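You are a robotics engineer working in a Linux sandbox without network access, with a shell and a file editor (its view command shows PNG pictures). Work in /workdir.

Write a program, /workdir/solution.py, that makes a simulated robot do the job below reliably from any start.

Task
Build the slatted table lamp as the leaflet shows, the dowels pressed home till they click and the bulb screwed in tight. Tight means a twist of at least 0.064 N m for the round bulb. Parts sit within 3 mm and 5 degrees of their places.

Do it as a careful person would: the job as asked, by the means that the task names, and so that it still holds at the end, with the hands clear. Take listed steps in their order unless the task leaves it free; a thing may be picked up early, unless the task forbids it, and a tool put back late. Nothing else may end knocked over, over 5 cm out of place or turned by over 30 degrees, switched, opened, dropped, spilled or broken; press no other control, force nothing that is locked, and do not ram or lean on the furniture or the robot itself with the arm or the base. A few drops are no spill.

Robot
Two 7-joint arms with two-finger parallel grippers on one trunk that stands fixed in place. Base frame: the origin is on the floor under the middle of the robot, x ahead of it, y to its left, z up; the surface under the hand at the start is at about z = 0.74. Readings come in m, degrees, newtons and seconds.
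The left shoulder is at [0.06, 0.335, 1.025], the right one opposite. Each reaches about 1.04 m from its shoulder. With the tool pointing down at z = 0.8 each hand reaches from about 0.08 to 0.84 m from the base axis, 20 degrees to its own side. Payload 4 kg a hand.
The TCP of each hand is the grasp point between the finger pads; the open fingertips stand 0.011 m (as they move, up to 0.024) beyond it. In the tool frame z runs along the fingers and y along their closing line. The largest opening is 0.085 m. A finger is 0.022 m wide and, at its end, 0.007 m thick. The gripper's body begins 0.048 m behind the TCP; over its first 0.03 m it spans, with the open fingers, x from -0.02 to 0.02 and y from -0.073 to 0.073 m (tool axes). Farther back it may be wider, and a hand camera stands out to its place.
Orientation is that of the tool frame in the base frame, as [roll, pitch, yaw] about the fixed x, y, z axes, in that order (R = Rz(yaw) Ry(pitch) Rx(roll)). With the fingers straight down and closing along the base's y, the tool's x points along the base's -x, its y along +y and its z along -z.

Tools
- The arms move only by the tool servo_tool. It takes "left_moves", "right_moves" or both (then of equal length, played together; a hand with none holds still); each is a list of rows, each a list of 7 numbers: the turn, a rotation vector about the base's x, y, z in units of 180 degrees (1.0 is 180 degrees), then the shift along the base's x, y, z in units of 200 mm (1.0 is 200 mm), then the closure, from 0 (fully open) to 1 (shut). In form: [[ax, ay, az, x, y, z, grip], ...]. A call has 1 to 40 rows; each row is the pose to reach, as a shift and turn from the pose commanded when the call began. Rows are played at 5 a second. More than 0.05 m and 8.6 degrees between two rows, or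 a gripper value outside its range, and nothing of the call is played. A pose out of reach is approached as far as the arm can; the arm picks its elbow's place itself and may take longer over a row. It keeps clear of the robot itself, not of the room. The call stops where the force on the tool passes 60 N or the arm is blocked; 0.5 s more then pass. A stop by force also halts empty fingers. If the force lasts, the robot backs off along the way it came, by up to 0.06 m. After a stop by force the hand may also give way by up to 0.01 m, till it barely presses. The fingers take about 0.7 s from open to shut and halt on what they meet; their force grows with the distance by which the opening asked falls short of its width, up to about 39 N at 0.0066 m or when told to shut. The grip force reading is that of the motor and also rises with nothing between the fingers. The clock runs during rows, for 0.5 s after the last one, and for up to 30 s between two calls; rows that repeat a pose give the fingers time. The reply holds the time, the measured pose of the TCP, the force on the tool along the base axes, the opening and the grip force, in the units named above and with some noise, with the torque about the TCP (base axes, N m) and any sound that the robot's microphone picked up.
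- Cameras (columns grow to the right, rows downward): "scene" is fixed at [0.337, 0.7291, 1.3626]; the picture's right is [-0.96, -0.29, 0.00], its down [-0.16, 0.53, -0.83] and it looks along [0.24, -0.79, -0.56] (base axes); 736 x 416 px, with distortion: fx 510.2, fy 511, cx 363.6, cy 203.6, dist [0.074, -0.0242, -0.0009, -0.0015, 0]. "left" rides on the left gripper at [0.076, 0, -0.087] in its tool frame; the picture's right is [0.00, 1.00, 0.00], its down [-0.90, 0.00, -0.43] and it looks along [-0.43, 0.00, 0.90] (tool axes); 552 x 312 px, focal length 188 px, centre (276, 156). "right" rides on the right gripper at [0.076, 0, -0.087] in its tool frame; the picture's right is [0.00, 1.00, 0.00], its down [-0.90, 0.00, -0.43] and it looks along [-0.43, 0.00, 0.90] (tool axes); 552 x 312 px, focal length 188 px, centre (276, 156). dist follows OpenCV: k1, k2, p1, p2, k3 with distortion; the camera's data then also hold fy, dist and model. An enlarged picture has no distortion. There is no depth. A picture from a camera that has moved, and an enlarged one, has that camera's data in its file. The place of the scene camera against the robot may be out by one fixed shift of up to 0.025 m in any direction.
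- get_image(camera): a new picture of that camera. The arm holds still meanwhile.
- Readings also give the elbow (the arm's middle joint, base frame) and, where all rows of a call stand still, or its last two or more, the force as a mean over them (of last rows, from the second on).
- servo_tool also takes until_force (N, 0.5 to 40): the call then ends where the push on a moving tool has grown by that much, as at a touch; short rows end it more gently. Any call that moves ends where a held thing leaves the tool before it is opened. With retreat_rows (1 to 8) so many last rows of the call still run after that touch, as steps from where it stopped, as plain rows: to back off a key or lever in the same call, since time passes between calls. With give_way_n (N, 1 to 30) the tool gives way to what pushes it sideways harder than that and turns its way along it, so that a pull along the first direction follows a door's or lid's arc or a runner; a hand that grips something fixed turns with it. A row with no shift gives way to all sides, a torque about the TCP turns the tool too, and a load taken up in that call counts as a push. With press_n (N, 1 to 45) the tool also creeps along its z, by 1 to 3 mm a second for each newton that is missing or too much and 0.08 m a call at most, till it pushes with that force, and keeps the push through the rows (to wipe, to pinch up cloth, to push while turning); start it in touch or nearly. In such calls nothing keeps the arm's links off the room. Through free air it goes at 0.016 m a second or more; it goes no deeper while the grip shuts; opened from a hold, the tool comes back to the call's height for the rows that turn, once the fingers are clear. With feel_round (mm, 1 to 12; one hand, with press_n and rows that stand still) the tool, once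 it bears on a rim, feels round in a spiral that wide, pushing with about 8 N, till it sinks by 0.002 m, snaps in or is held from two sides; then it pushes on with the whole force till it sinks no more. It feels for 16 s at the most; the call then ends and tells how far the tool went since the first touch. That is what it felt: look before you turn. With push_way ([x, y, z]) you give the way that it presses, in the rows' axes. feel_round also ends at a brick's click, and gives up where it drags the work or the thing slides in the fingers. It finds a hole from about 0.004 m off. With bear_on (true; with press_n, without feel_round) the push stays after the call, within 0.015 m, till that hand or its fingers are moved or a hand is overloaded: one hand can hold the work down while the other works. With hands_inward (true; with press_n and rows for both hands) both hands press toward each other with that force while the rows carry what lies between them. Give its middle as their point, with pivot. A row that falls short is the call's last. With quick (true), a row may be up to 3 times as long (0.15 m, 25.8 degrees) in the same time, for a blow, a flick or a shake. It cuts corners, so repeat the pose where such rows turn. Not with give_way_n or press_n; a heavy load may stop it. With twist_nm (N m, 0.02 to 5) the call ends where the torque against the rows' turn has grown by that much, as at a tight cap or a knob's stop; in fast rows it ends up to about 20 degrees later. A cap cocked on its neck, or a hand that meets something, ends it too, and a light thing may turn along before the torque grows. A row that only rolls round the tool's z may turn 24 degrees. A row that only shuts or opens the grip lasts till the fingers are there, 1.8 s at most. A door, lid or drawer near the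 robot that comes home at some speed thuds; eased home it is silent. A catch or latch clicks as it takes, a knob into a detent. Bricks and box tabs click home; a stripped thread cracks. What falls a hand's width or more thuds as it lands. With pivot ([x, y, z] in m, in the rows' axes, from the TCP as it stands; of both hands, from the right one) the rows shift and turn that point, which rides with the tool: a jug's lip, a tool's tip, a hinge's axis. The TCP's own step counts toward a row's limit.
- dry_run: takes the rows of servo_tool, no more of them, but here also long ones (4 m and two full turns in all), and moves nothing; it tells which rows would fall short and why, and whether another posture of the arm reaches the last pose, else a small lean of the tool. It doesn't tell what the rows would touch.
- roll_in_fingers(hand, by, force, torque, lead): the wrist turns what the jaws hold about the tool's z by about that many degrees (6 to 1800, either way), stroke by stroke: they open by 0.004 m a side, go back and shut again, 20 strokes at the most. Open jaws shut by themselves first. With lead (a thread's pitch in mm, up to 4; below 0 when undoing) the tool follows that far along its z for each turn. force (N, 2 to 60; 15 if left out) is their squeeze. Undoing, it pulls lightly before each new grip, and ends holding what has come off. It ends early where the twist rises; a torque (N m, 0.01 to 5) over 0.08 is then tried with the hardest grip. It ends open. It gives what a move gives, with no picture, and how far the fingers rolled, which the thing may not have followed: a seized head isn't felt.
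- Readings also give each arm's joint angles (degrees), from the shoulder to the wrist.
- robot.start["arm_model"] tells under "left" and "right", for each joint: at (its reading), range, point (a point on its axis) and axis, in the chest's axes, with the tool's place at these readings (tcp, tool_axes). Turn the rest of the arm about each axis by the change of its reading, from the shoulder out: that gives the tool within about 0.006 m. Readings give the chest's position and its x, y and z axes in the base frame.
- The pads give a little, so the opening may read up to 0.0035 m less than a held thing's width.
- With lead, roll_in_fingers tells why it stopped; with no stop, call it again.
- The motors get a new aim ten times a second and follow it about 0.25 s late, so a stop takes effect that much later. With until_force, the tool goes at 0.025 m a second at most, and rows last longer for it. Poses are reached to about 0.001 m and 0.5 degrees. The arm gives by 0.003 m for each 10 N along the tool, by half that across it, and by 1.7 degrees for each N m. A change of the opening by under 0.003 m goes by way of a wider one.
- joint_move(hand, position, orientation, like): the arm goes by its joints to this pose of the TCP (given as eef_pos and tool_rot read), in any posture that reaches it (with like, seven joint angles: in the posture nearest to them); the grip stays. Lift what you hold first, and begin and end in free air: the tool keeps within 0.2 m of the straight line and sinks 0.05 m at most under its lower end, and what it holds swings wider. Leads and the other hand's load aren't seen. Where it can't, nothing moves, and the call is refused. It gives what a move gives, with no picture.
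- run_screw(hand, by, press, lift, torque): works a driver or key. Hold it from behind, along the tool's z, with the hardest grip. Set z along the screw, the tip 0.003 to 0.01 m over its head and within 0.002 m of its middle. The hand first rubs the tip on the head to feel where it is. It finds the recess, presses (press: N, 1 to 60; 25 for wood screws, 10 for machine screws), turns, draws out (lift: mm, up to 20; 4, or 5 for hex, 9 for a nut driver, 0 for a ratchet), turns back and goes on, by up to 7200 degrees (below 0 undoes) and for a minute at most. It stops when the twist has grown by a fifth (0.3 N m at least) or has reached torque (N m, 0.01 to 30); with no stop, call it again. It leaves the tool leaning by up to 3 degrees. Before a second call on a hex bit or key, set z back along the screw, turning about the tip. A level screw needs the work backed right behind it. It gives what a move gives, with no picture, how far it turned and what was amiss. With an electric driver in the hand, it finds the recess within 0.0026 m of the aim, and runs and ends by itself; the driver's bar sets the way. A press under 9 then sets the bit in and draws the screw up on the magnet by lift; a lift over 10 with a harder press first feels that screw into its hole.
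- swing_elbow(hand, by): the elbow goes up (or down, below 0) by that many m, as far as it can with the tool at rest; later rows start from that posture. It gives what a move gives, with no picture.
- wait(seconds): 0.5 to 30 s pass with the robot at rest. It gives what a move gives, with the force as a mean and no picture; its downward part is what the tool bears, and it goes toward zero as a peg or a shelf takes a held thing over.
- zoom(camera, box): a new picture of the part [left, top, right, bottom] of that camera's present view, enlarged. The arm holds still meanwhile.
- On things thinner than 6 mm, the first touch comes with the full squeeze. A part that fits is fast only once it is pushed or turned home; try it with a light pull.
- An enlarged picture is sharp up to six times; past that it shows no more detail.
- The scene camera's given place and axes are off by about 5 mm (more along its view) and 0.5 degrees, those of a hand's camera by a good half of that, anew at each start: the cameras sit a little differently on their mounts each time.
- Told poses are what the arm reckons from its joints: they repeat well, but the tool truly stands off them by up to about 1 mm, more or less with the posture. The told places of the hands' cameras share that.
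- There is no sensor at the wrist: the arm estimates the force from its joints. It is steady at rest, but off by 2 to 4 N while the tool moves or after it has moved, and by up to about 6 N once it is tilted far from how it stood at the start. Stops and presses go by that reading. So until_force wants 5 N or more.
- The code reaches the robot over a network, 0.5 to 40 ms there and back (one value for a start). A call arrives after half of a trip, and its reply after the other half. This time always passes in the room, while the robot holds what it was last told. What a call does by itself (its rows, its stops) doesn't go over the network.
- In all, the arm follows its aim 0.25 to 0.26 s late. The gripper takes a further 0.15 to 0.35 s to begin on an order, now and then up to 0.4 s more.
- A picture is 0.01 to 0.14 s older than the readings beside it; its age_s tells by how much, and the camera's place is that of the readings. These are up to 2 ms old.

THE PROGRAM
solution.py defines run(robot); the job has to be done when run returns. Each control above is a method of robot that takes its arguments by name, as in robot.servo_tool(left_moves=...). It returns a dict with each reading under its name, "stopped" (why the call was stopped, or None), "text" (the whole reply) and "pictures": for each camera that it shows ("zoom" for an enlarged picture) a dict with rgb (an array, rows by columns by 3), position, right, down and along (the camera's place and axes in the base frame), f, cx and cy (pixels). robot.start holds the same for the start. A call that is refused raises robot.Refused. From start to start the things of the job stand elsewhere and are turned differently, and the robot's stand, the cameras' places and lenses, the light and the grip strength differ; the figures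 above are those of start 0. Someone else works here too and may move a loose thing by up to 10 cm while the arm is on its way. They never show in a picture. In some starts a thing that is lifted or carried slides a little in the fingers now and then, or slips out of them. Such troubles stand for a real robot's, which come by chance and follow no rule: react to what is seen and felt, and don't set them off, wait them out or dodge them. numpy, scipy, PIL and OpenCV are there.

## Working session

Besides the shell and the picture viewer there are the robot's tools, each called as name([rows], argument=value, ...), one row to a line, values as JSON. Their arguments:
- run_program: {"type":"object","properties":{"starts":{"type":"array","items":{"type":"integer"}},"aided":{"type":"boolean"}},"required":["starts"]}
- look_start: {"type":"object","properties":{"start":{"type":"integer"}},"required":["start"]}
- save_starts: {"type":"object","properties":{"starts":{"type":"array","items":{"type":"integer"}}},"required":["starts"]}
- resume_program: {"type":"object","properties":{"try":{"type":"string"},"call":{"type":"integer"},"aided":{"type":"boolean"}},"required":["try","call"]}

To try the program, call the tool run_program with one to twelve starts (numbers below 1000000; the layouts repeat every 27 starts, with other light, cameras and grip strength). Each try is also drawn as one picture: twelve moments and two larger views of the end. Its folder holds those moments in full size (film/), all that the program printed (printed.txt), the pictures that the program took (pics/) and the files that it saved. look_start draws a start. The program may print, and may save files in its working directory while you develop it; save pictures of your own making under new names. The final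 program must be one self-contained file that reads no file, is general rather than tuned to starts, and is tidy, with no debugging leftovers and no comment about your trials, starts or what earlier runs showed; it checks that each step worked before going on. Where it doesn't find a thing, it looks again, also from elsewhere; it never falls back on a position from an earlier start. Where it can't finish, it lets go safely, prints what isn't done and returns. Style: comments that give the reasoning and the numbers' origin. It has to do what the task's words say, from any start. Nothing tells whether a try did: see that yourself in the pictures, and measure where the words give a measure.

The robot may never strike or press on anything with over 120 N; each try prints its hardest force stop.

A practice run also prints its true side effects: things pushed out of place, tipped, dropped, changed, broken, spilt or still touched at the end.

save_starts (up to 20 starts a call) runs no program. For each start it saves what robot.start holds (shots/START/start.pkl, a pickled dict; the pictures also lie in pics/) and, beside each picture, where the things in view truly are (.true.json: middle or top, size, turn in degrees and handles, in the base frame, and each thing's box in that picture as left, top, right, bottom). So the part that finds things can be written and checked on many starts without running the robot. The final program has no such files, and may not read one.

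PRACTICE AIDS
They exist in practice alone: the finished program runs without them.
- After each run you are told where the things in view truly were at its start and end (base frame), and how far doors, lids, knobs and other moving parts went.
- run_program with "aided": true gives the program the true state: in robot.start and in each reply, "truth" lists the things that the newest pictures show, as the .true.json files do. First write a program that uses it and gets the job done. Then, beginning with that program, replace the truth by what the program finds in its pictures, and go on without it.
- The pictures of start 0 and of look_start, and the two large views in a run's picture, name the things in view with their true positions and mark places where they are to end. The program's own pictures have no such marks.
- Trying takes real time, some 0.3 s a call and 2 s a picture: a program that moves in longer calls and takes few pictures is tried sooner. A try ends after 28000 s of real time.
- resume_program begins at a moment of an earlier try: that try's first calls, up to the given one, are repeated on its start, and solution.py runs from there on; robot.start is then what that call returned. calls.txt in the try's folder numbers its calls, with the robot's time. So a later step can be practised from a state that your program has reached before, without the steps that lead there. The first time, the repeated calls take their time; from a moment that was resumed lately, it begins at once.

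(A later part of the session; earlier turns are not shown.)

View /tmp/m.png

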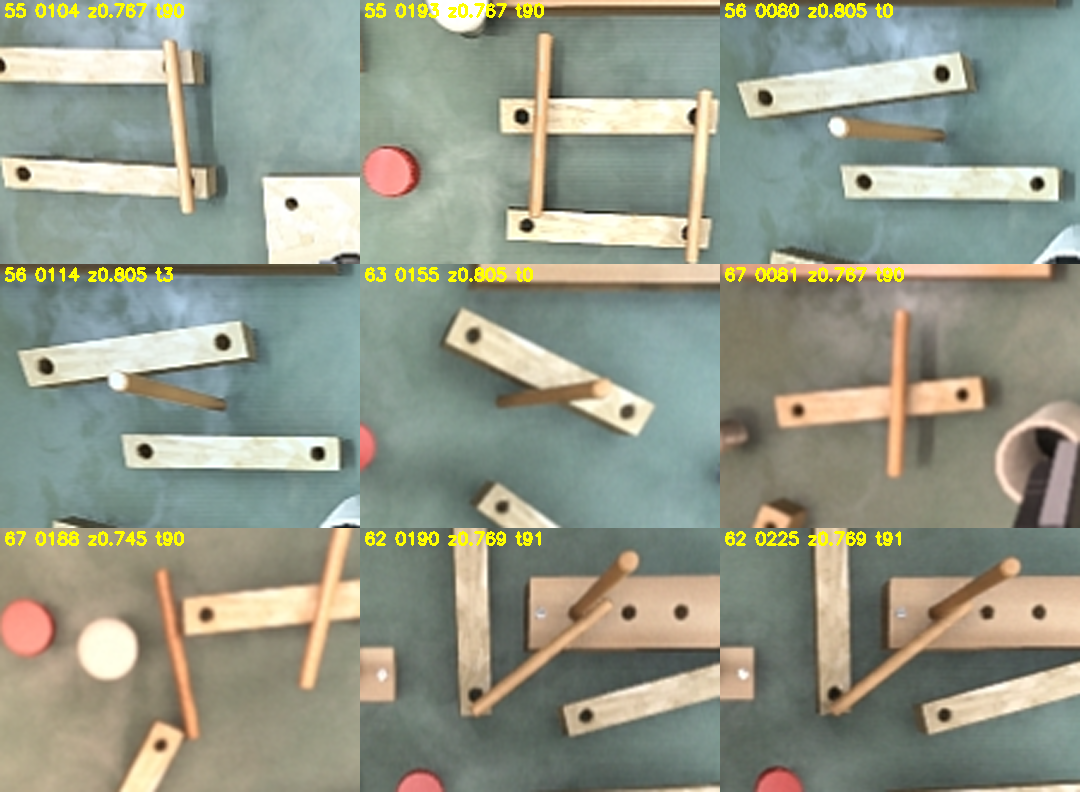

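```bash
cd /workdir && wc -l src/*.py && cat src/10_head.py src/20_pose.py src/30_shapes.py
```

```text
   18 src/10_head.py
   67 src/20_pose.py
  186 src/30_shapes.py
  203 src/40_vision.py
  267 src/50_detect.py
  215 src/60_arm.py
  115 src/70_plan.py
  617 src/80_job.py
 1688 total
from collections import namedtuple
from contextlib import suppress
from functools import cached_property, lru_cache
from itertools import chain, combinations, islice, product

import cv2
import numpy as np
from numpy.linalg import inv, norm
from scipy.optimize import least_squares
from scipy.spatial import ConvexHull, cKDTree
from scipy.spatial.transform import Rotation

MM = 0.001
X, Y, UP = np.eye(3)
TABLE = 0.74                                # height of the table top
WORK_AREA = ((0.26, 1.02), (-0.74, 0.62))   # the part of the table that the arms can serve


# ---------------------------------------------------------------- poses (4 x 4 matrices)

def pose(xyz=(0, 0, 0), turn=(0, 0, 0)):
    """A pose from a position and a rotation vector in degrees."""
    T = np.eye(4)
    T[:3, :3] = Rotation.from_rotvec(np.array(turn, float), degrees=True).as_matrix()
    T[:3, 3] = xyz
    return T


def flat(x, y, z, yaw=0.0):
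    return pose((x, y, z), (0, 0, yaw))


def turned(axis, angle):
    return pose(turn=np.eye(3)['xyz'.index(axis)] * angle)


def raised(T, dz):
    return pose((0, 0, dz)) @ T


def apply(T, points):
    return np.asarray(points) @ T[:3, :3].T + T[:3, 3]


def rotvec(R):
    return Rotation.from_matrix(R[:3, :3]).as_rotvec(degrees=True)


def heading(v):
    return np.degrees(np.arctan2(v[..., 1], v[..., 0]))


def wrap(angle, period=360):
    return (angle + period / 2) % period - period / 2


def unit(v):
    return v / np.maximum(norm(v, axis=-1, keepdims=True), 1e-12)


def swing(a, b):
    """The rotation vector of the shortest turn from direction a to direction b."""
    axis = np.cross(a, b)
    return unit(axis) * np.degrees(np.arctan2(norm(axis), np.dot(a, b)))


def tool_pose(xyz, yaw, lean=(0, 0, 0)):
    """Fingers down and the camera's side towards yaw, then leaned by a rotation vector."""
    return pose(xyz, lean) @ turned('z', yaw) @ turned('x', 180)


def tool_yaw(T):
    """The yaw that tool_pose was given; also for an array of poses."""
    return np.degrees(np.arctan2(T[..., 1, 0] + T[..., 0, 1], T[..., 0, 0] - T[..., 1, 1]))


def tool_lean(T):
    return swing(-UP, T[:3, 2])


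def backed(T, distance):
    """A tool pose drawn back along the fingers."""
    return T @ pose((0, 0, -distance))


# ---------------------------------------------------------------- shapes

def block(x, y, z):
    """Corners of a box; each side is a (from, to) in mm, or a size about the origin."""
    return MM * np.array(list(product(*[s if np.ndim(s) else (-s / 2, s / 2) for s in (x, y, z)])))


def circle(radius, z, centre=(0, 0), count=24):
    a = np.arange(count) * 2 * np.pi / count
    return MM * np.c_[centre[0] + radius * np.cos(a), centre[1] + radius * np.sin(a), 0 * a + z]


def lathe(*profile):
    """Corners of a round body from its (radius, height) pairs in mm."""
    return np.vstack([circle(radius, z) for radius, z in profile])


def chop(pairs, step=5 * MM):
    """Lines, given by their ends, cut into short pieces: an array of pieces x 2 x 3."""
    cuts = [np.linspace(a, b, max(1, round(norm(b - a) / step)) + 1) for a, b in pairs]
    return np.concatenate([np.stack([c[:-1], c[1:]], 1) for c in cuts])


def loop(corners):
    return chop(zip(corners, np.roll(corners, 1, 0)))


def box_edges(corners):
    return chop((a, b) for a, b in combinations(corners, 2) if np.sum(a != b) == 1)


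def hole_rims(centres, radius, *heights):
    return [loop(circle(radius, z, centre, 12)) for centre in centres for z in heights]


class Shape:
    """Convex solids, which hide and obstruct, and the sharp edges that show on them.

    The outline of a round solid depends on the viewpoint, so it is worked out per picture.
    """

    def __init__(self, name, blocks=(), rounds=(), edges=()):
        self.name, self.blocks, self.rounds, self.solids = name, blocks, rounds, [*blocks, *rounds]
        self.edges = np.concatenate([np.zeros((0, 2, 3)), *edges])
        hulls = [ConvexHull(corners) for corners in self.solids]
        self.planes = [np.unique(hull.equations.round(6), axis=0) for hull in hulls]
        skin = np.vstack([chop(hull.points[np.vstack([hull.simplices[:, :2], hull.simplices[:, 1:]])])
                          .reshape(-1, 3) for hull in hulls] + self.solids)
        self.skin = skin[np.unique((skin / (3 * MM)).round(), axis=0, return_index=True)[1]]
        self.corners = np.vstack(self.solids)
        self.middle = (self.corners.min(0) + self.corners.max(0)) / 2
        self.radius = norm(self.corners - self.middle, axis=1).max()

    def plus(self, other, T):
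        """This shape with another one built in at the pose T. Round parts have too much play
        to tell where the whole is, so they hide and obstruct but bring no lines."""
        return Shape(self.name, [*self.blocks, *[apply(T, corners) for corners in other.solids]], self.rounds,
                     [self.edges] + ([] if other.rounds else [apply(T, other.edges)]))


class Thing:
    """A shape at a pose in the base frame."""

    def __init__(self, shape, T):
        self.shape, self.T = shape, T

    @property
    def name(self):
        return self.shape.name

    @property
    def skin(self):
        return apply(self.T, self.shape.skin)

    @property
    def middle(self):
        return apply(self.T, self.shape.middle)

    @property
    def corners(self):
        return apply(self.T, self.shape.corners)

    def lines(self, eye):
        """Pieces of the sharp edges and of the outlines seen from eye, hidden ones included."""
        pieces = [apply(self.T, self.shape.edges)]
        for corners in self.shape.rounds:
            corners = apply(self.T, corners)
            view = apply(inv(pose(eye, swing(UP, unit(corners.mean(0) - eye)))), corners)
            rim = cv2.convexHull(np.float32(view[:, :2] / view[:, 2:]), returnPoints=False)
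            pieces.append(loop(corners[rim[:, 0]]))
        return np.concatenate(pieces)

    def hides(self, points, eye, grow):
        """Which points this thing, grown all round, hides. The lens's own housing doesn't."""
        local = inv(self.T)
        far = apply(local, points)
        near = apply(local, eye + 0.03 * unit(points - eye))
        hidden = np.zeros(len(points), bool)
        passing = norm(np.cross(unit(near - far), self.shape.middle - far), axis=1)
        rays = np.flatnonzero(passing < self.shape.radius + grow)
        for planes in self.shape.planes if len(rays) else ():
            # A ray hits a convex solid if it has entered every face before it leaves one.
            a, b = (end[rays] @ planes[:, :3].T + planes[:, 3] - grow for end in (far, near))
            crossing = a / np.where(a == b, 1e-12, a - b)
            enters = np.where(a >= b, crossing, 0).max(1, initial=0)
            leaves = np.where(a < b, crossing, 1).min(1, initial=1)
            hidden[rays] |= enters < leaves
        return hidden

    def distances(self, points):
        """How far the points are from this thing (below zero: inside); too little at corners."""
        local, distances = apply(inv(self.T), points), np.full(len(points), FAR)
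        near = norm(local - self.shape.middle, axis=1) < self.shape.radius + FAR
        distances[near] = np.min([(local[near] @ planes[:, :3].T + planes[:, 3]).max(1)
                                  for planes in self.shape.planes], 0)
        return distances

    def distance(self, points):
        return self.distances(points).min(initial=FAR)


def upright(thing):
    return abs(thing.T[2, 2]) > 0.9


FAR = 0.07      # gaps wider than this are not told apart


def gap(thing, others):
    """The narrowest gap between a thing and the others; below zero where they overlap."""
    gaps, skin = [FAR], thing.skin
    for other in others:
        if norm(other.middle - thing.middle) < other.shape.radius + thing.shape.radius + FAR:
            gaps += [other.distance(skin), thing.distance(other.skin)]
    return min(gaps)


def slat(name, length):
    body, holes = block(length, 24, (0, 22)), [(s * (length / 2 - 17), 0) for s in (-1, 1)]
    return Shape(name, [body], edges=[box_edges(body), *hole_rims(holes, 5.6, 0, 22)])


# The kit, measured in close-up pictures (mm). A part's origin is the middle of its underside.
HOLES = list(product((-65, 65), (-45, 45)))
BASE = Shape('base', [block(176, 136, (0, 26))], [lathe((24, 26), (24, 33)), lathe((17, 26), (17, 56))],
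             [box_edges(block(176, 136, (0, 26))), *hole_rims(HOLES, 5.2, 26)])
DOWEL = Shape('dowel', rounds=[lathe((3.8, 0), (5, 1.5), (5, 128.5), (3.8, 130))])
BULB = Shape('bulb', rounds=[
    lathe(*[(20 * np.cos(a), 52 + 20 * np.sin(a)) for a in np.radians(range(-50, 90, 15))]),
    lathe((12.7, 0), (12.7, 20), (14.5, 36))])
TUBE = Shape('tube shade', rounds=[lathe((28, 0), (28, 104))],
             edges=[loop(circle(r, z)) for r in (24.8, 28) for z in (0, 104)])
LONG, SHORT = slat('long slat', 164), slat('short slat', 124)
FRAME = Shape('frame', [block(164, side, (0, 18)) for side in ((-62, -34), (34, 62))]
              + [block(side, 124, (0, 18)) for side in ((-82, -54), (54, 82))],
              edges=[box_edges(block(164, 124, (0, 18))), box_edges(block(108, 68, (0, 18))),
                     *hole_rims(HOLES, 5.6, 0, 18)])

ROUND = (DOWEL, BULB, TUBE)
RACK = Shape('rack', [block(250, 52, (0, 26))], edges=[box_edges(block(250, 52, (0, 26)))])


def fingertip(opening):
    """How far the fingertips stand beyond the TCP: each finger swings on a 57 mm link."""
    return np.sqrt(0.0571 ** 2 - (opening / 2 - 0.0049) ** 2) - 0.032


@lru_cache(None)
def gripper(opening_mm):
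    """The hand in its tool frame, from the data sheet and side views by the other hand (mm)."""
    pad, tip = opening_mm / 2, fingertip(opening_mm * MM) / MM
    pieces = [
        [block(22, (pad, pad + 7), (tip - 40, tip)), block(22, (pad, pad + 13), (tip - 40, tip - 10))],
        [block(39, (pad + 1, pad + 13), (tip - 48, tip - 40)), block(39, (6, 19), (-88, -78))],
        [block(27, (pad + 7, pad + 28), (tip - 54, tip - 45)), block(27, (30, 69), (-82, -70))]]
    fingers = [np.vstack(piece) * (1, side, 1) for piece in pieces for side in (-1, 1)]
    palm = np.vstack([block(30, 44, (-60, -50)), block(34, 92, (-105, -80))])
    return Shape('hand', fingers + [
        palm, lathe((42, -100), (45, -300))[::2], block((-57, -30), 40, (-130, -85)),
        block((55, 100), 40, (-125, -85)), block((30, 85), 100, (-185, -135))])


def hand_at(T, opening):
    return Thing(gripper(round(opening / MM)), T)
```

```bash
cd /workdir && cat src/40_vision.py src/50_detect.py
```

```text
# ---------------------------------------------------------------- fitting shapes to pictures

EDGE = 0.12     # a step in colour of this share of the brightness is an edge rather than grain


class Picture:
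    """A hand camera's picture. in_front is the hand and its load as they stood for it."""

    def __init__(self, data, arm, in_front):
        self.rgb, self.arm, self.in_front = np.float32(data['rgb']), arm, in_front
        self.f, self.centre = data['f'], np.array([data['cx'], data['cy']])
        self.size = np.array(self.rgb.shape[1::-1])
        self.told = pose(data['position'])
        self.told[:3, :3] = np.transpose([data[axis] for axis in ('right', 'down', 'along')])
        # Brightness and two colour differences; red against green tells wood from the table.
        mix = np.float32([[1 / 3, 1 / 3, 1 / 3], [2, -2, 0], [0, -1, 1]])
        self.colour = cv2.GaussianBlur(self.rgb @ mix.T, (0, 0), 0.6)

    @property
    def T(self):
        return self.told @ self.arm.mount

    def project(self, points, T=None):
        local = apply(inv(self.T if T is None else T), points)
        return self.centre + self.f * local[..., :2] / np.maximum(local[..., 2:], 1e-3)

    def shows(self, points, others=()):
        """Which points lie within the picture and behind none of the others."""
        pixels = self.project(points)
        shown = ((pixels > 2) & (pixels < self.size - 3)).all(-1)
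        for other in others:
            shown &= ~other.hides(points, self.T[:3, 3], 1.5 * MM)
        return shown

    @cached_property
    def foreground(self):
        """Per pixel: +1 on a thing, -1 on the table, 0 on the hand and off the work area.

        Every part is redder than the table, in shadow and in glare too; white parts that
        burn out lose their colour, but are far brighter.
        """
        u, v = np.meshgrid(*[np.arange(1.5, n, 4) for n in self.size])
        rays = np.stack([u - self.centre[0], v - self.centre[1], 0 * u + self.f], -1) @ self.T[:3, :3].T
        eye = self.T[:3, 3]
        spots = (eye + rays * (eye[2] - TABLE) / np.maximum(-rays[..., 2:], 1)).reshape(-1, 3)
        hand = np.any([thing.hides(spots, eye, 2 * MM) for thing in self.in_front], 0)
        table = (~hand & inside(spots)).reshape(u.shape)
        logs = np.log(cv2.GaussianBlur(self.rgb, (0, 0), 0.8) + 8)
        red, bright = logs[..., 0] - logs[..., 1], logs.mean(2)
        red, bright = (a - np.percentile(a[2::4, 2::4][table], 40) for a in (red, bright))
        sure = np.clip(np.maximum((red - 0.06) / 0.03, (bright - 0.55) / 0.1), -1, 1)
        return np.float32(sure * cv2.resize(np.float32(table), self.size))


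def inside(points):
    low, high = np.transpose(WORK_AREA)
    return ((points[..., :2] > low) & (points[..., :2] < high)).all(-1)


class Trace:
    """The lines of a thing that a picture should show, and the edges that it does show there."""

    def __init__(self, thing, picture, others):
        self.picture, eye = picture, picture.T[:3, 3]
        lines = thing.lines(eye)
        length = norm(np.diff(picture.project(lines), axis=1)[:, 0], axis=1)
        lines = lines[picture.shows(lines.mean(1)) & (length > 1)]
        # Shrunk, a thing doesn't hide its own edges; grown, another one hides doubtful ones.
        for other in {thing, *others, *picture.in_front}:
            lines = lines[~other.hides(lines.mean(1), eye, -0.5 * MM if other is thing else 1.5 * MM)]
        self.lines, self.points = lines, lines.mean(1)
        self.mm = MM * picture.f / norm(self.points - eye, axis=1)      # pixels per mm

    def scan(self, shift, reach):
        """Edge strength across each shifted line, in half pixels as far as reach pixels."""
        a, b = self.picture.project(apply(shift, self.lines)).transpose(1, 0, 2)
        self.pixels, self.normals = (a + b) / 2, unit(b - a)[:, ::-1] * (1, -1)
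        steps = np.arange(-2 * np.ceil(reach) - 2, 2 * np.ceil(reach) + 3) / 2
        across = self.normals[:, None] * steps[:, None]
        colour = np.mean([cv2.remap(self.picture.colour, np.float32((a + w * (b - a))[:, None] + across),
                                    None, cv2.INTER_LINEAR, borderMode=cv2.BORDER_REPLICATE)
                          for w in (1 / 6, 1 / 2, 5 / 6)], 0)
        brightness = colour[..., :1].mean(1) + 15
        return steps[2:-2], norm(colour[:, 4:] - colour[:, :-4], axis=2) / brightness

    def offsets(self, shift, camera=None):
        """How far the shifted lines stand across those of the last scan, in pixels."""
        pixels = self.picture.project(apply(shift, self.points), camera)
        return np.sum((pixels - self.pixels) * self.normals, 1)

    def match(self, shift, gate):
        """Pair each shifted line with the best edge within about gate mm, if there is one."""
        width = np.maximum(gate * self.mm, 1.2)[:, None]
        steps, strength = self.scan(shift, width.max() + 1)
        before, here, after = strength[:, :-2], strength[:, 1:-1], strength[:, 2:]
        where = steps[1:-1] + (after - before) / np.maximum(4 * (2 * here - before - after), 1e-6)
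        peak = (here >= before) & (here > after) & (here > EDGE) & (np.abs(where) < width)
        merit = np.where(peak, here / (here + EDGE) * (1 - 0.5 * (where / width) ** 2), 0)
        self.found = peak.any(1)
        self.edges = where[np.arange(len(where)), merit.argmax(1)]

    def misfit(self, shift, camera=None):
        """Distances from the paired edges, in units of their scatter (0.4 pixels + 0.2 mm)."""
        return ((self.offsets(shift, camera) - self.edges) / (0.4 + 0.2 * self.mm))[self.found]


def freedoms(frame, lever, **reach):
    """A function from numbers (mm) to a small motion along (xyz) and about (XYZ) frame's axes.

    The keywords name the freedoms and say how many mm each may be out. A turn is counted by
    the way that it moves a point lever metres from the frame's origin.
    """
    columns, back = ['xyzXYZ'.index(name) for name in reach], inv(frame)

    def motion(numbers):
        twist = np.zeros(6)
        twist[columns] = MM * np.asarray(numbers)
        return frame @ pose(twist[:3], np.degrees(twist[3:] / lever)) @ back

    motion.reach = np.array(list(reach.values()), float)
    return motion


def sliding(thing, reach=12):
    """What a thing on the table can do. Turning a round one about its axis changes nothing."""
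    turn = {} if thing.shape in ROUND and upright(thing) else {'Z': reach}
    return freedoms(pose(thing.middle), thing.shape.radius, x=reach, y=reach, **turn)


# The pose found, the share of the thing's lines that then lie on an edge, and their number.
Fit = namedtuple('Fit', 'T share count')


def fit(thing, pictures, others, motion):
    """Find the motion that lays a thing's lines on the edges seen."""
    traces = [Trace(thing, picture, others) for picture in pictures]
    traces = [trace for trace in traces if len(trace.lines) > 3]
    numbers, reach = 0 * motion.reach, motion.reach
    if not traces:
        return Fit(thing.T, 0.0, 0)
    # Parallel edges lie a few mm apart, so a whole grid of the wider freedoms is tried first.
    while reach.max() > 1.5:
        step = np.where(reach > 1.5, reach / 7, 0)
        grid = np.array(list(product(*[s * np.arange(-7, 8) if s else [0] for s in step])))
        votes = -norm((numbers + grid) / motion.reach, axis=1)
        for trace in traces:
            steps, strength = trace.scan(motion(numbers), 1.8 * reach.max() * trace.mm.max())
            slack = 1 + 2 * round(step.max() * trace.mm.mean())
            strength = cv2.dilate(np.float32(strength ** 2 / (strength ** 2 + EDGE ** 2)), np.ones((1, slack)))
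            rates = np.array([trace.offsets(motion(numbers + one)) for one in np.eye(len(numbers))])
            cells = np.clip(2 * (grid @ rates - steps[0]) + 0.5, 0, len(steps) - 1).astype(int)
            votes += strength[np.arange(len(strength)), cells].sum(1)
        numbers, reach = numbers + grid[votes.argmax()], 1.5 * step

    # Then each line is drawn to its edge. Neighbouring pieces err alike, so all of them count
    # as 12 measurements; what the picture leaves open stays as it is.
    def misfit(more):
        misses = np.concatenate([trace.misfit(motion(start + more)) for trace in traces])
        misses *= np.sqrt(12 / max(len(misses), 12) / np.hypot(1, misses))      # outliers count less
        return np.r_[more / 3, (start + more) / motion.reach, misses]

    for gate in (1.5, 0.8):
        start = numbers
        for trace in traces:
            trace.match(motion(start), gate)
        numbers = start + least_squares(misfit, 0 * start, max_nfev=8).x
    for trace in traces:
        trace.match(motion(numbers), 1.5)
    found = np.concatenate([trace.found for trace in traces])
    return Fit(motion(numbers) @ thing.T, found.mean(), len(found))


def first_best(fits, margin):
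    """The best of some fits, where a later one must beat the earlier ones by a margin."""
    best = fits[0]
    for other in fits[1:]:
        if other.share > best.share + margin:
            best = other
    return best


def calibrate(arm, pictures, thing):
    """Find how the camera sits on its mount, from views of one thing from several sides.

    The told place is out by some 3 mm and 0.3 degrees: hence the lever of 3 mm / 0.3 degrees.
    Till then a thing seems to float, so each view's first fit is free in height too.
    """
    slide, mount = sliding(thing), freedoms(np.eye(4), 0.57, **dict.fromkeys('xyzXYZ', 3))
    floating = freedoms(pose(thing.middle), thing.shape.radius, x=15, y=15, z=12, Z=10)
    arm.mount, numbers = np.eye(4), np.zeros(9)
    traces = [Trace(thing, picture, []) for picture in pictures]
    shifts = [fit(thing, [picture], [], floating).T @ inv(thing.T) for picture in pictures]
    for gate in (2.0, 1.5, 1.0, 1.0):
        for trace, shift in zip(traces, shifts):
            trace.match(shift, gate)
        numbers = least_squares(lambda n: np.concatenate(
            [n[:6]] + [t.misfit(slide(n[6:]), t.picture.told @ mount(n[:6])) for t in traces]),
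            numbers, loss='soft_l1', f_scale=2).x
        arm.mount, shifts = mount(numbers[:6]), [slide(numbers[6:])] * len(traces)
    thing.T = shifts[0] @ thing.T
    return np.concatenate([trace.found for trace in traces]).mean()


# ---------------------------------------------------------------- finding things on the table

CELL = 3 * MM
GRID = np.stack(np.meshgrid(*[np.arange(*span, CELL) for span in WORK_AREA], [0.0], indexing='ij'), -1)[:, :, 0]


def lying(shape, axis, angle):
    """The pose of a shape tipped over, resting on z = 0 with its middle over the origin."""
    tipped = Thing(shape, turned(axis, angle))
    return pose((*-tipped.middle[:2], -tipped.corners[:, 2].min())) @ tipped.T


# How each thing can rest, the heights (mm) at which it then fills its footprint, and the turn
# after which it looks the same. The first posture is the one in which it is delivered.
# Big things come first, as small ones fit onto them too. A standing dowel has too small a
# footprint; it is looked for along the rack.
POSTURES = {
    'base': [(np.eye(4), (0, 26), 180)],
    'rack': [(np.eye(4), (0, 26), 180)],
    'frame': [(np.eye(4), (0, 18), 180)],
    'tube shade': [(np.eye(4), (0, 104), 0), (lying(TUBE, 'y', 90), (26,), 180)],
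    'long slat': [(np.eye(4), (0, 22), 180), (lying(LONG, 'x', 90), (0, 22), 180)],
    'short slat': [(np.eye(4), (0, 22), 180), (lying(SHORT, 'x', 90), (0, 22), 180)],
    'bulb': [(np.eye(4), (52,), 0), (lying(BULB, 'y', 82), (18,), 360)],
    'dowel': [(pose((0, 0, 6 * MM)), None, 0), (lying(DOWEL, 'y', 90), (5,), 180)],
}


def unexplained(picture, known, value):
    """A picture's foreground, with this value wherever a known thing shows."""
    seen = picture.foreground.copy()
    for thing in known:
        for corners in thing.shape.solids:
            corners = apply(thing.T, corners)
            if picture.shows(corners).any():
                outline = cv2.convexHull(np.int32(picture.project(corners).clip(-3000, 3000).round()))
                cv2.polylines(cv2.fillConvexPoly(seen, outline, value), [outline], True, value, 3)
    return seen


def plan_view(pictures, heights, known):
    """Per cell of the table: towards +1 if something fills it at all these heights, else -1.

    Where a known thing covers the view, that is weak evidence that nothing else is there.
    """
    total, weight = 0.0, 1e-3
    for picture in pictures:
        seen = unexplained(picture, known, -0.3)
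        layers = [cv2.remap(seen, np.float32(picture.project(GRID + UP * (TABLE + h * MM))),
                            None, cv2.INTER_LINEAR) for h in heights]
        # Steep views count most: flat ones are coarse, and tall things cover much of them.
        steep = unit(picture.T[:3, 3] - GRID - UP * TABLE)[..., 2] ** 4
        total = total + steep * np.min(layers, 0)
        weight = weight + steep * np.abs(np.min(layers, 0))
    return np.float32(total / (weight + 0.05))


def footprint(thing):
    """The cells round the origin that a thing covers."""
    half = int(norm(thing.corners[:, :2], axis=1).max() / CELL) + 5
    mask = np.zeros((2 * half + 1,) * 2, np.uint8)
    for corners in thing.shape.solids:
        cells = apply(thing.T, corners)[:, 1::-1] / CELL * 8 + half * 8 + 3.5
        mask = np.maximum(mask, cv2.resize(cv2.fillConvexPoly(
            np.zeros(np.multiply(mask.shape, 8), np.uint8), cv2.convexHull(np.int32(cells.round())), 255),
            mask.shape, interpolation=cv2.INTER_AREA))
    return np.float32(mask) / 255


def likely_places(shape, posture, pictures, known):
    """Where a footprint is filled and the 9 mm round it are bare table, the best first."""
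    rest, heights, period = posture
    if shape.name == 'base':        # the lamp grows with each slat
        heights += (shape.edges[..., 2].max() / MM,)
    plan = plan_view(pictures, heights, known)
    yaws, scores = np.arange(0, period or 1, 5), []
    for yaw in yaws:
        core = footprint(Thing(shape, turned('z', yaw) @ rest))
        band = cv2.dilate(core, cv2.getStructuringElement(cv2.MORPH_ELLIPSE, (7, 7))) - core
        scores.append(cv2.filter2D(plan, -1, (core / core.sum() - band / band.sum()) / 2,
                                   borderType=cv2.BORDER_CONSTANT))
    best, turn = np.max(scores, 0), np.argmax(scores, 0)
    peaks = np.argwhere((best == cv2.dilate(best, np.ones((5, 5)))) & (best > 0.25))
    for cell in sorted(map(tuple, peaks), key=lambda cell: -best[cell]):
        yield Thing(shape, flat(*GRID[cell][:2], TABLE, yaws[turn[cell]]) @ rest)


def emptiness(thing, picture):
    """The share of a thing's skin in view through which the picture shows the table."""
    skin = thing.skin
    pixels = picture.project(skin[picture.shows(skin, picture.in_front)]).round().astype(int)
    seen = cv2.dilate(picture.foreground, np.ones((3, 3)))[pixels[:, 1], pixels[:, 0]]
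    return np.sum(seen < -0.8) / max(len(seen), 0.3 * len(skin))


def part_of_longer(thing, pictures, others, share):
    """Whether what was taken for a short slat is better explained as the end of a long one."""
    rivals = [Thing(LONG, thing.T @ pose(x * X)) for x in (-0.02, 0.02) if thing.shape is SHORT]
    return any(fit(rival, pictures, others, sliding(rival, 3)).share > share for rival in rivals)


def judge(thing, pictures, known):
    """Fit a guess to the two pictures that show it best; returns the evidence for it, or 0."""
    shown = {p: p.shows(thing.skin[::5], [*known, *p.in_front]).mean() for p in pictures}
    if max(shown.values()) < 0.5:
        return 0
    views = sorted(pictures, key=lambda p: shown[p] / norm(p.T[:3, 3] - thing.middle) ** 3)
    # The lamp has many edges that don't show, with the same wood on both sides; in return its
    # outline must be filled to the full.
    reach, least, most = (20, 0.52, 0.03) if thing.name == 'base' and thing.shape is not BASE else (10, 0.68, 0.14)
    thing.T, share, count = fit(thing, views[-2:], known, sliding(thing, reach))
    real = (share > least and count > 12 and max(emptiness(thing, view) for view in views[-3:]) < most
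            and not part_of_longer(thing, views[-2:], known, share))
    return (share - least + 0.05) ** 2 * count if real else 0


def overlap(a, b):
    """Whether the footprints of two things share more than rough fits may (150 mm2)."""
    outlines = [[cv2.convexHull(np.float32(apply(thing.T, corners)[:, :2] / MM))
                 for corners in thing.shape.solids] for thing in (a, b)]
    return any(cv2.intersectConvexConvex(p, q)[0] > 150 for p, q in product(*outlines))


def room_for(thing, known, clutter):
    """Things don't overlap, but for a standing dowel, which needs a hole on the rack's axis."""
    near = [k for k in known if norm(k.middle - thing.middle) < k.shape.radius + thing.shape.radius]
    if thing.shape is DOWEL and upright(thing):
        return gap(thing, [k for k in near if k.shape is not RACK]) > 10 * MM and any(
            (np.abs(apply(inv(k.T), thing.middle)[:2]) < (0.12, 0.008)).all()
            for k in near if k.shape is RACK)
    return (not any(overlap(thing, k) for k in near)
            and (norm(clutter[:, :2] - thing.middle[:2], axis=1) > 9 * MM).all())


def discover(shapes, pictures, known, clutter):
    """Look in wide pictures for things of these shapes, beside those that are known.

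    Fallen things are looked for only once the clutter is mapped, as it has look-alikes.
    """
    found = []
    for name, postures in POSTURES.items():
        wanted, guesses = [shape for shape in shapes if shape.name == name], []
        for posture in postures[:2 if len(clutter) else 1] if wanted else ():
            if posture[1] is None:
                guesses += [Thing(DOWEL, rack.T @ pose(x * X) @ posture[0]) for rack in known + found
                            if rack.shape is RACK for x in np.arange(-0.105, 0.11, 0.015)]
                continue
            places = likely_places(wanted[0], posture, pictures, known + found)
            guesses += islice((g for g in places if room_for(g, known + found, clutter)), 4 * len(wanted) + 22)
        if name == 'base':      # with an odd slat on it, the lamp is not the same turned round
            guesses += [Thing(guess.shape, guess.T @ turned('z', 180)) for guess in guesses]
        # From afar a slat on its side looks much like an upright one, which is the likelier.
        merits = [judge(guess, pictures, known + found) * (1 if upright(guess) else 0.5)
                  for guess in guesses]
        for i in np.argsort(merits)[::-1]:
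            if wanted and merits[i] > 0 and room_for(guesses[i], known + found, clutter):
                found.append(guesses[i])
                wanted.pop()
        if name == 'base' and wanted:       # its parts would be taken for loose ones
            break
    return found


def map_clutter(pictures, known):
    """Points that fill whatever is neither bare table nor a known thing.

    Its height can't be seen. The tallest such thing is the leaflet, which leans back from its
    foot, rising 1.3 mm per mm to 0.25 m; all clutter is taken to do so, from 20 mm on.
    """
    taken = cv2.morphologyEx(np.uint8(plan_view(pictures, (0,), known) > -0.05),
                             cv2.MORPH_OPEN, np.ones((5, 5)))
    depth = np.zeros(taken.shape)
    for row in range(1, len(taken)):
        depth[row] = taken[row] * (depth[row - 1] + CELL)
    cells, tops = GRID[::3, ::3][taken[::3, ::3] > 0], depth[::3, ::3][taken[::3, ::3] > 0]
    tops = np.minimum(0.02 + 1.3 * tops, 0.25)
    return np.vstack([(cells + UP * (TABLE + tops - down)[:, None])[tops > down]
                      for down in np.arange(0, 0.25, 0.02)])


# ---------------------------------------------------------------- parts that fell onto others

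def perched(thing):
    """Whether a thing rests otherwise than in one of its postures on the table."""
    return all(abs(thing.middle[2] - TABLE - apply(rest, thing.shape.middle)[2]) > 2 * MM
               for rest, _, _ in POSTURES[thing.name])


def carve(cells, pictures, known, clutter):
    """Per cell of a volume: the share of the pictures that show something unexplained there,
    or -1 where one shows the table through it or something else stands."""
    votes, empty = 0.0, np.pad(~inside(cells)[1:-1, 1:-1, 1:-1], 1, constant_values=True)
    for picture in pictures:
        seen = unexplained(picture, known, 0)
        pixels = np.float32(picture.project(cells)).reshape(len(cells), -1, 2)
        sharp, grown = (cv2.remap(image, pixels, None, cv2.INTER_LINEAR).reshape(empty.shape)
                        for image in (seen, cv2.dilate(seen, np.ones((3, 3)))))
        votes, empty = votes + sharp / len(pictures), empty | (grown < -0.8)
    rest = cells[~empty]
    taken = cKDTree(clutter).query(rest, distance_upper_bound=0.015)[0] < np.inf
    for thing in known:
        taken |= thing.distances(rest) < -1 * MM
    empty[~empty] = taken
    return np.where(empty, -1, votes)


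def fillings(shape, cells, volume):
    """Poses in which a shape fills the volume best: random ones, improved by trial and error."""
    random = np.random.default_rng(0)
    body = random.uniform(shape.corners.min(0), shape.corners.max(0), (2000, 3))
    body = body[Thing(shape, np.eye(4)).distances(body) < 0][:100] - shape.middle
    seeds = cells[volume > 0.35]

    def score(middles, turns):
        points = middles[:, None] + body @ turns.as_matrix().transpose(0, 2, 1)
        index = np.clip((points - cells[0, 0, 0]) / CELL + 0.5, 0, np.array(volume.shape) - 1)
        return volume[tuple(index.astype(int).transpose(2, 0, 1))].mean(1)

    if not len(seeds):
        return
    turns = Rotation.random(40000, random)
    middles = random.choice(seeds, len(turns)) - turns.apply(random.choice(body, len(turns)))
    best = score(middles, turns).argsort()[-40:]
    for spread in np.geomspace(12 * MM, 1 * MM, 30):
        middles, turns = np.repeat(middles[best], 60, 0), turns[np.repeat(best, 60)]
        # Steps are taken in the shape's own axes and a few at a time; the first stays put.
        steps = random.normal(0, spread, (40, 60, 6)) * (random.random((40, 60, 6)) < 0.4)
        steps[:, 0] = 0
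        shifts, twists = np.hsplit(steps.reshape(-1, 6), 2)
        middles, turns = middles + turns.apply(shifts), turns * Rotation.from_rotvec(twists / body.std(0)[[1, 2, 0]].clip(0.02))
        scores = score(middles, turns)
        best = scores.reshape(40, 60).argmax(1) + 60 * np.arange(40)
    kept = []
    for i in best[scores[best].argsort()[::-1]]:
        if scores[i] > 0.1 and all(norm(middles[i] - middle) > 8 * MM for middle in kept):
            kept.append(middles[i])
            yield pose(middles[i], turns[i].as_rotvec(degrees=True)) @ pose(-shape.middle)


def fit_freely(thing, pictures, known):
    """Fit a thing in all its freedoms, searching the shifts and the turns by turns."""
    for wide in ('xyz', 'XYZ', 'xyz', ''):
        reach = {axis: 5 if axis in wide else 1.5 for axis in 'xyzXYZ'[:5 if thing.shape in ROUND else 6]}
        found = fit(thing, pictures, known, freedoms(thing.T @ pose(thing.shape.middle), thing.shape.radius, **reach))
        thing = Thing(thing.shape, found.T)
    return found


def find_perched(shape, spot, pictures, known, clutter):
    """Look for a part in any attitude within 0.2 m of a spot, in pictures from several sides."""
    across, heights = np.arange(-0.2, 0.2, CELL), np.arange(-CELL, 0.18, CELL)
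    cells = np.stack(np.meshgrid(spot[0] + across, spot[1] + across, TABLE + heights, indexing='ij'), -1)
    fits = []
    for T in islice(fillings(shape, cells, carve(cells, pictures, known, clutter)), 4):
        guesses = [T]
        if shape in (LONG, SHORT):      # its outline hardly tells which way its holes point
            level = np.degrees(np.arctan2(T[2, 1], T[2, 2]))
            guesses = [T @ pose(shape.middle, (roll - level) * X) @ pose(-shape.middle) for roll in range(0, 180, 15)]
            guesses.sort(key=lambda T: -fit(Thing(shape, T), pictures, known, sliding(Thing(shape, T), 3)).share)
        fits += [fit_freely(Thing(shape, guess), pictures, known) for guess in guesses[:3]]
    for found in sorted(fits, key=lambda found: -found.share):
        thing = Thing(shape, found.T)
        if found.share > 0.7 and found.count > 40 and max(emptiness(thing, p) for p in pictures) < 0.1:
            return thing
    return None
```

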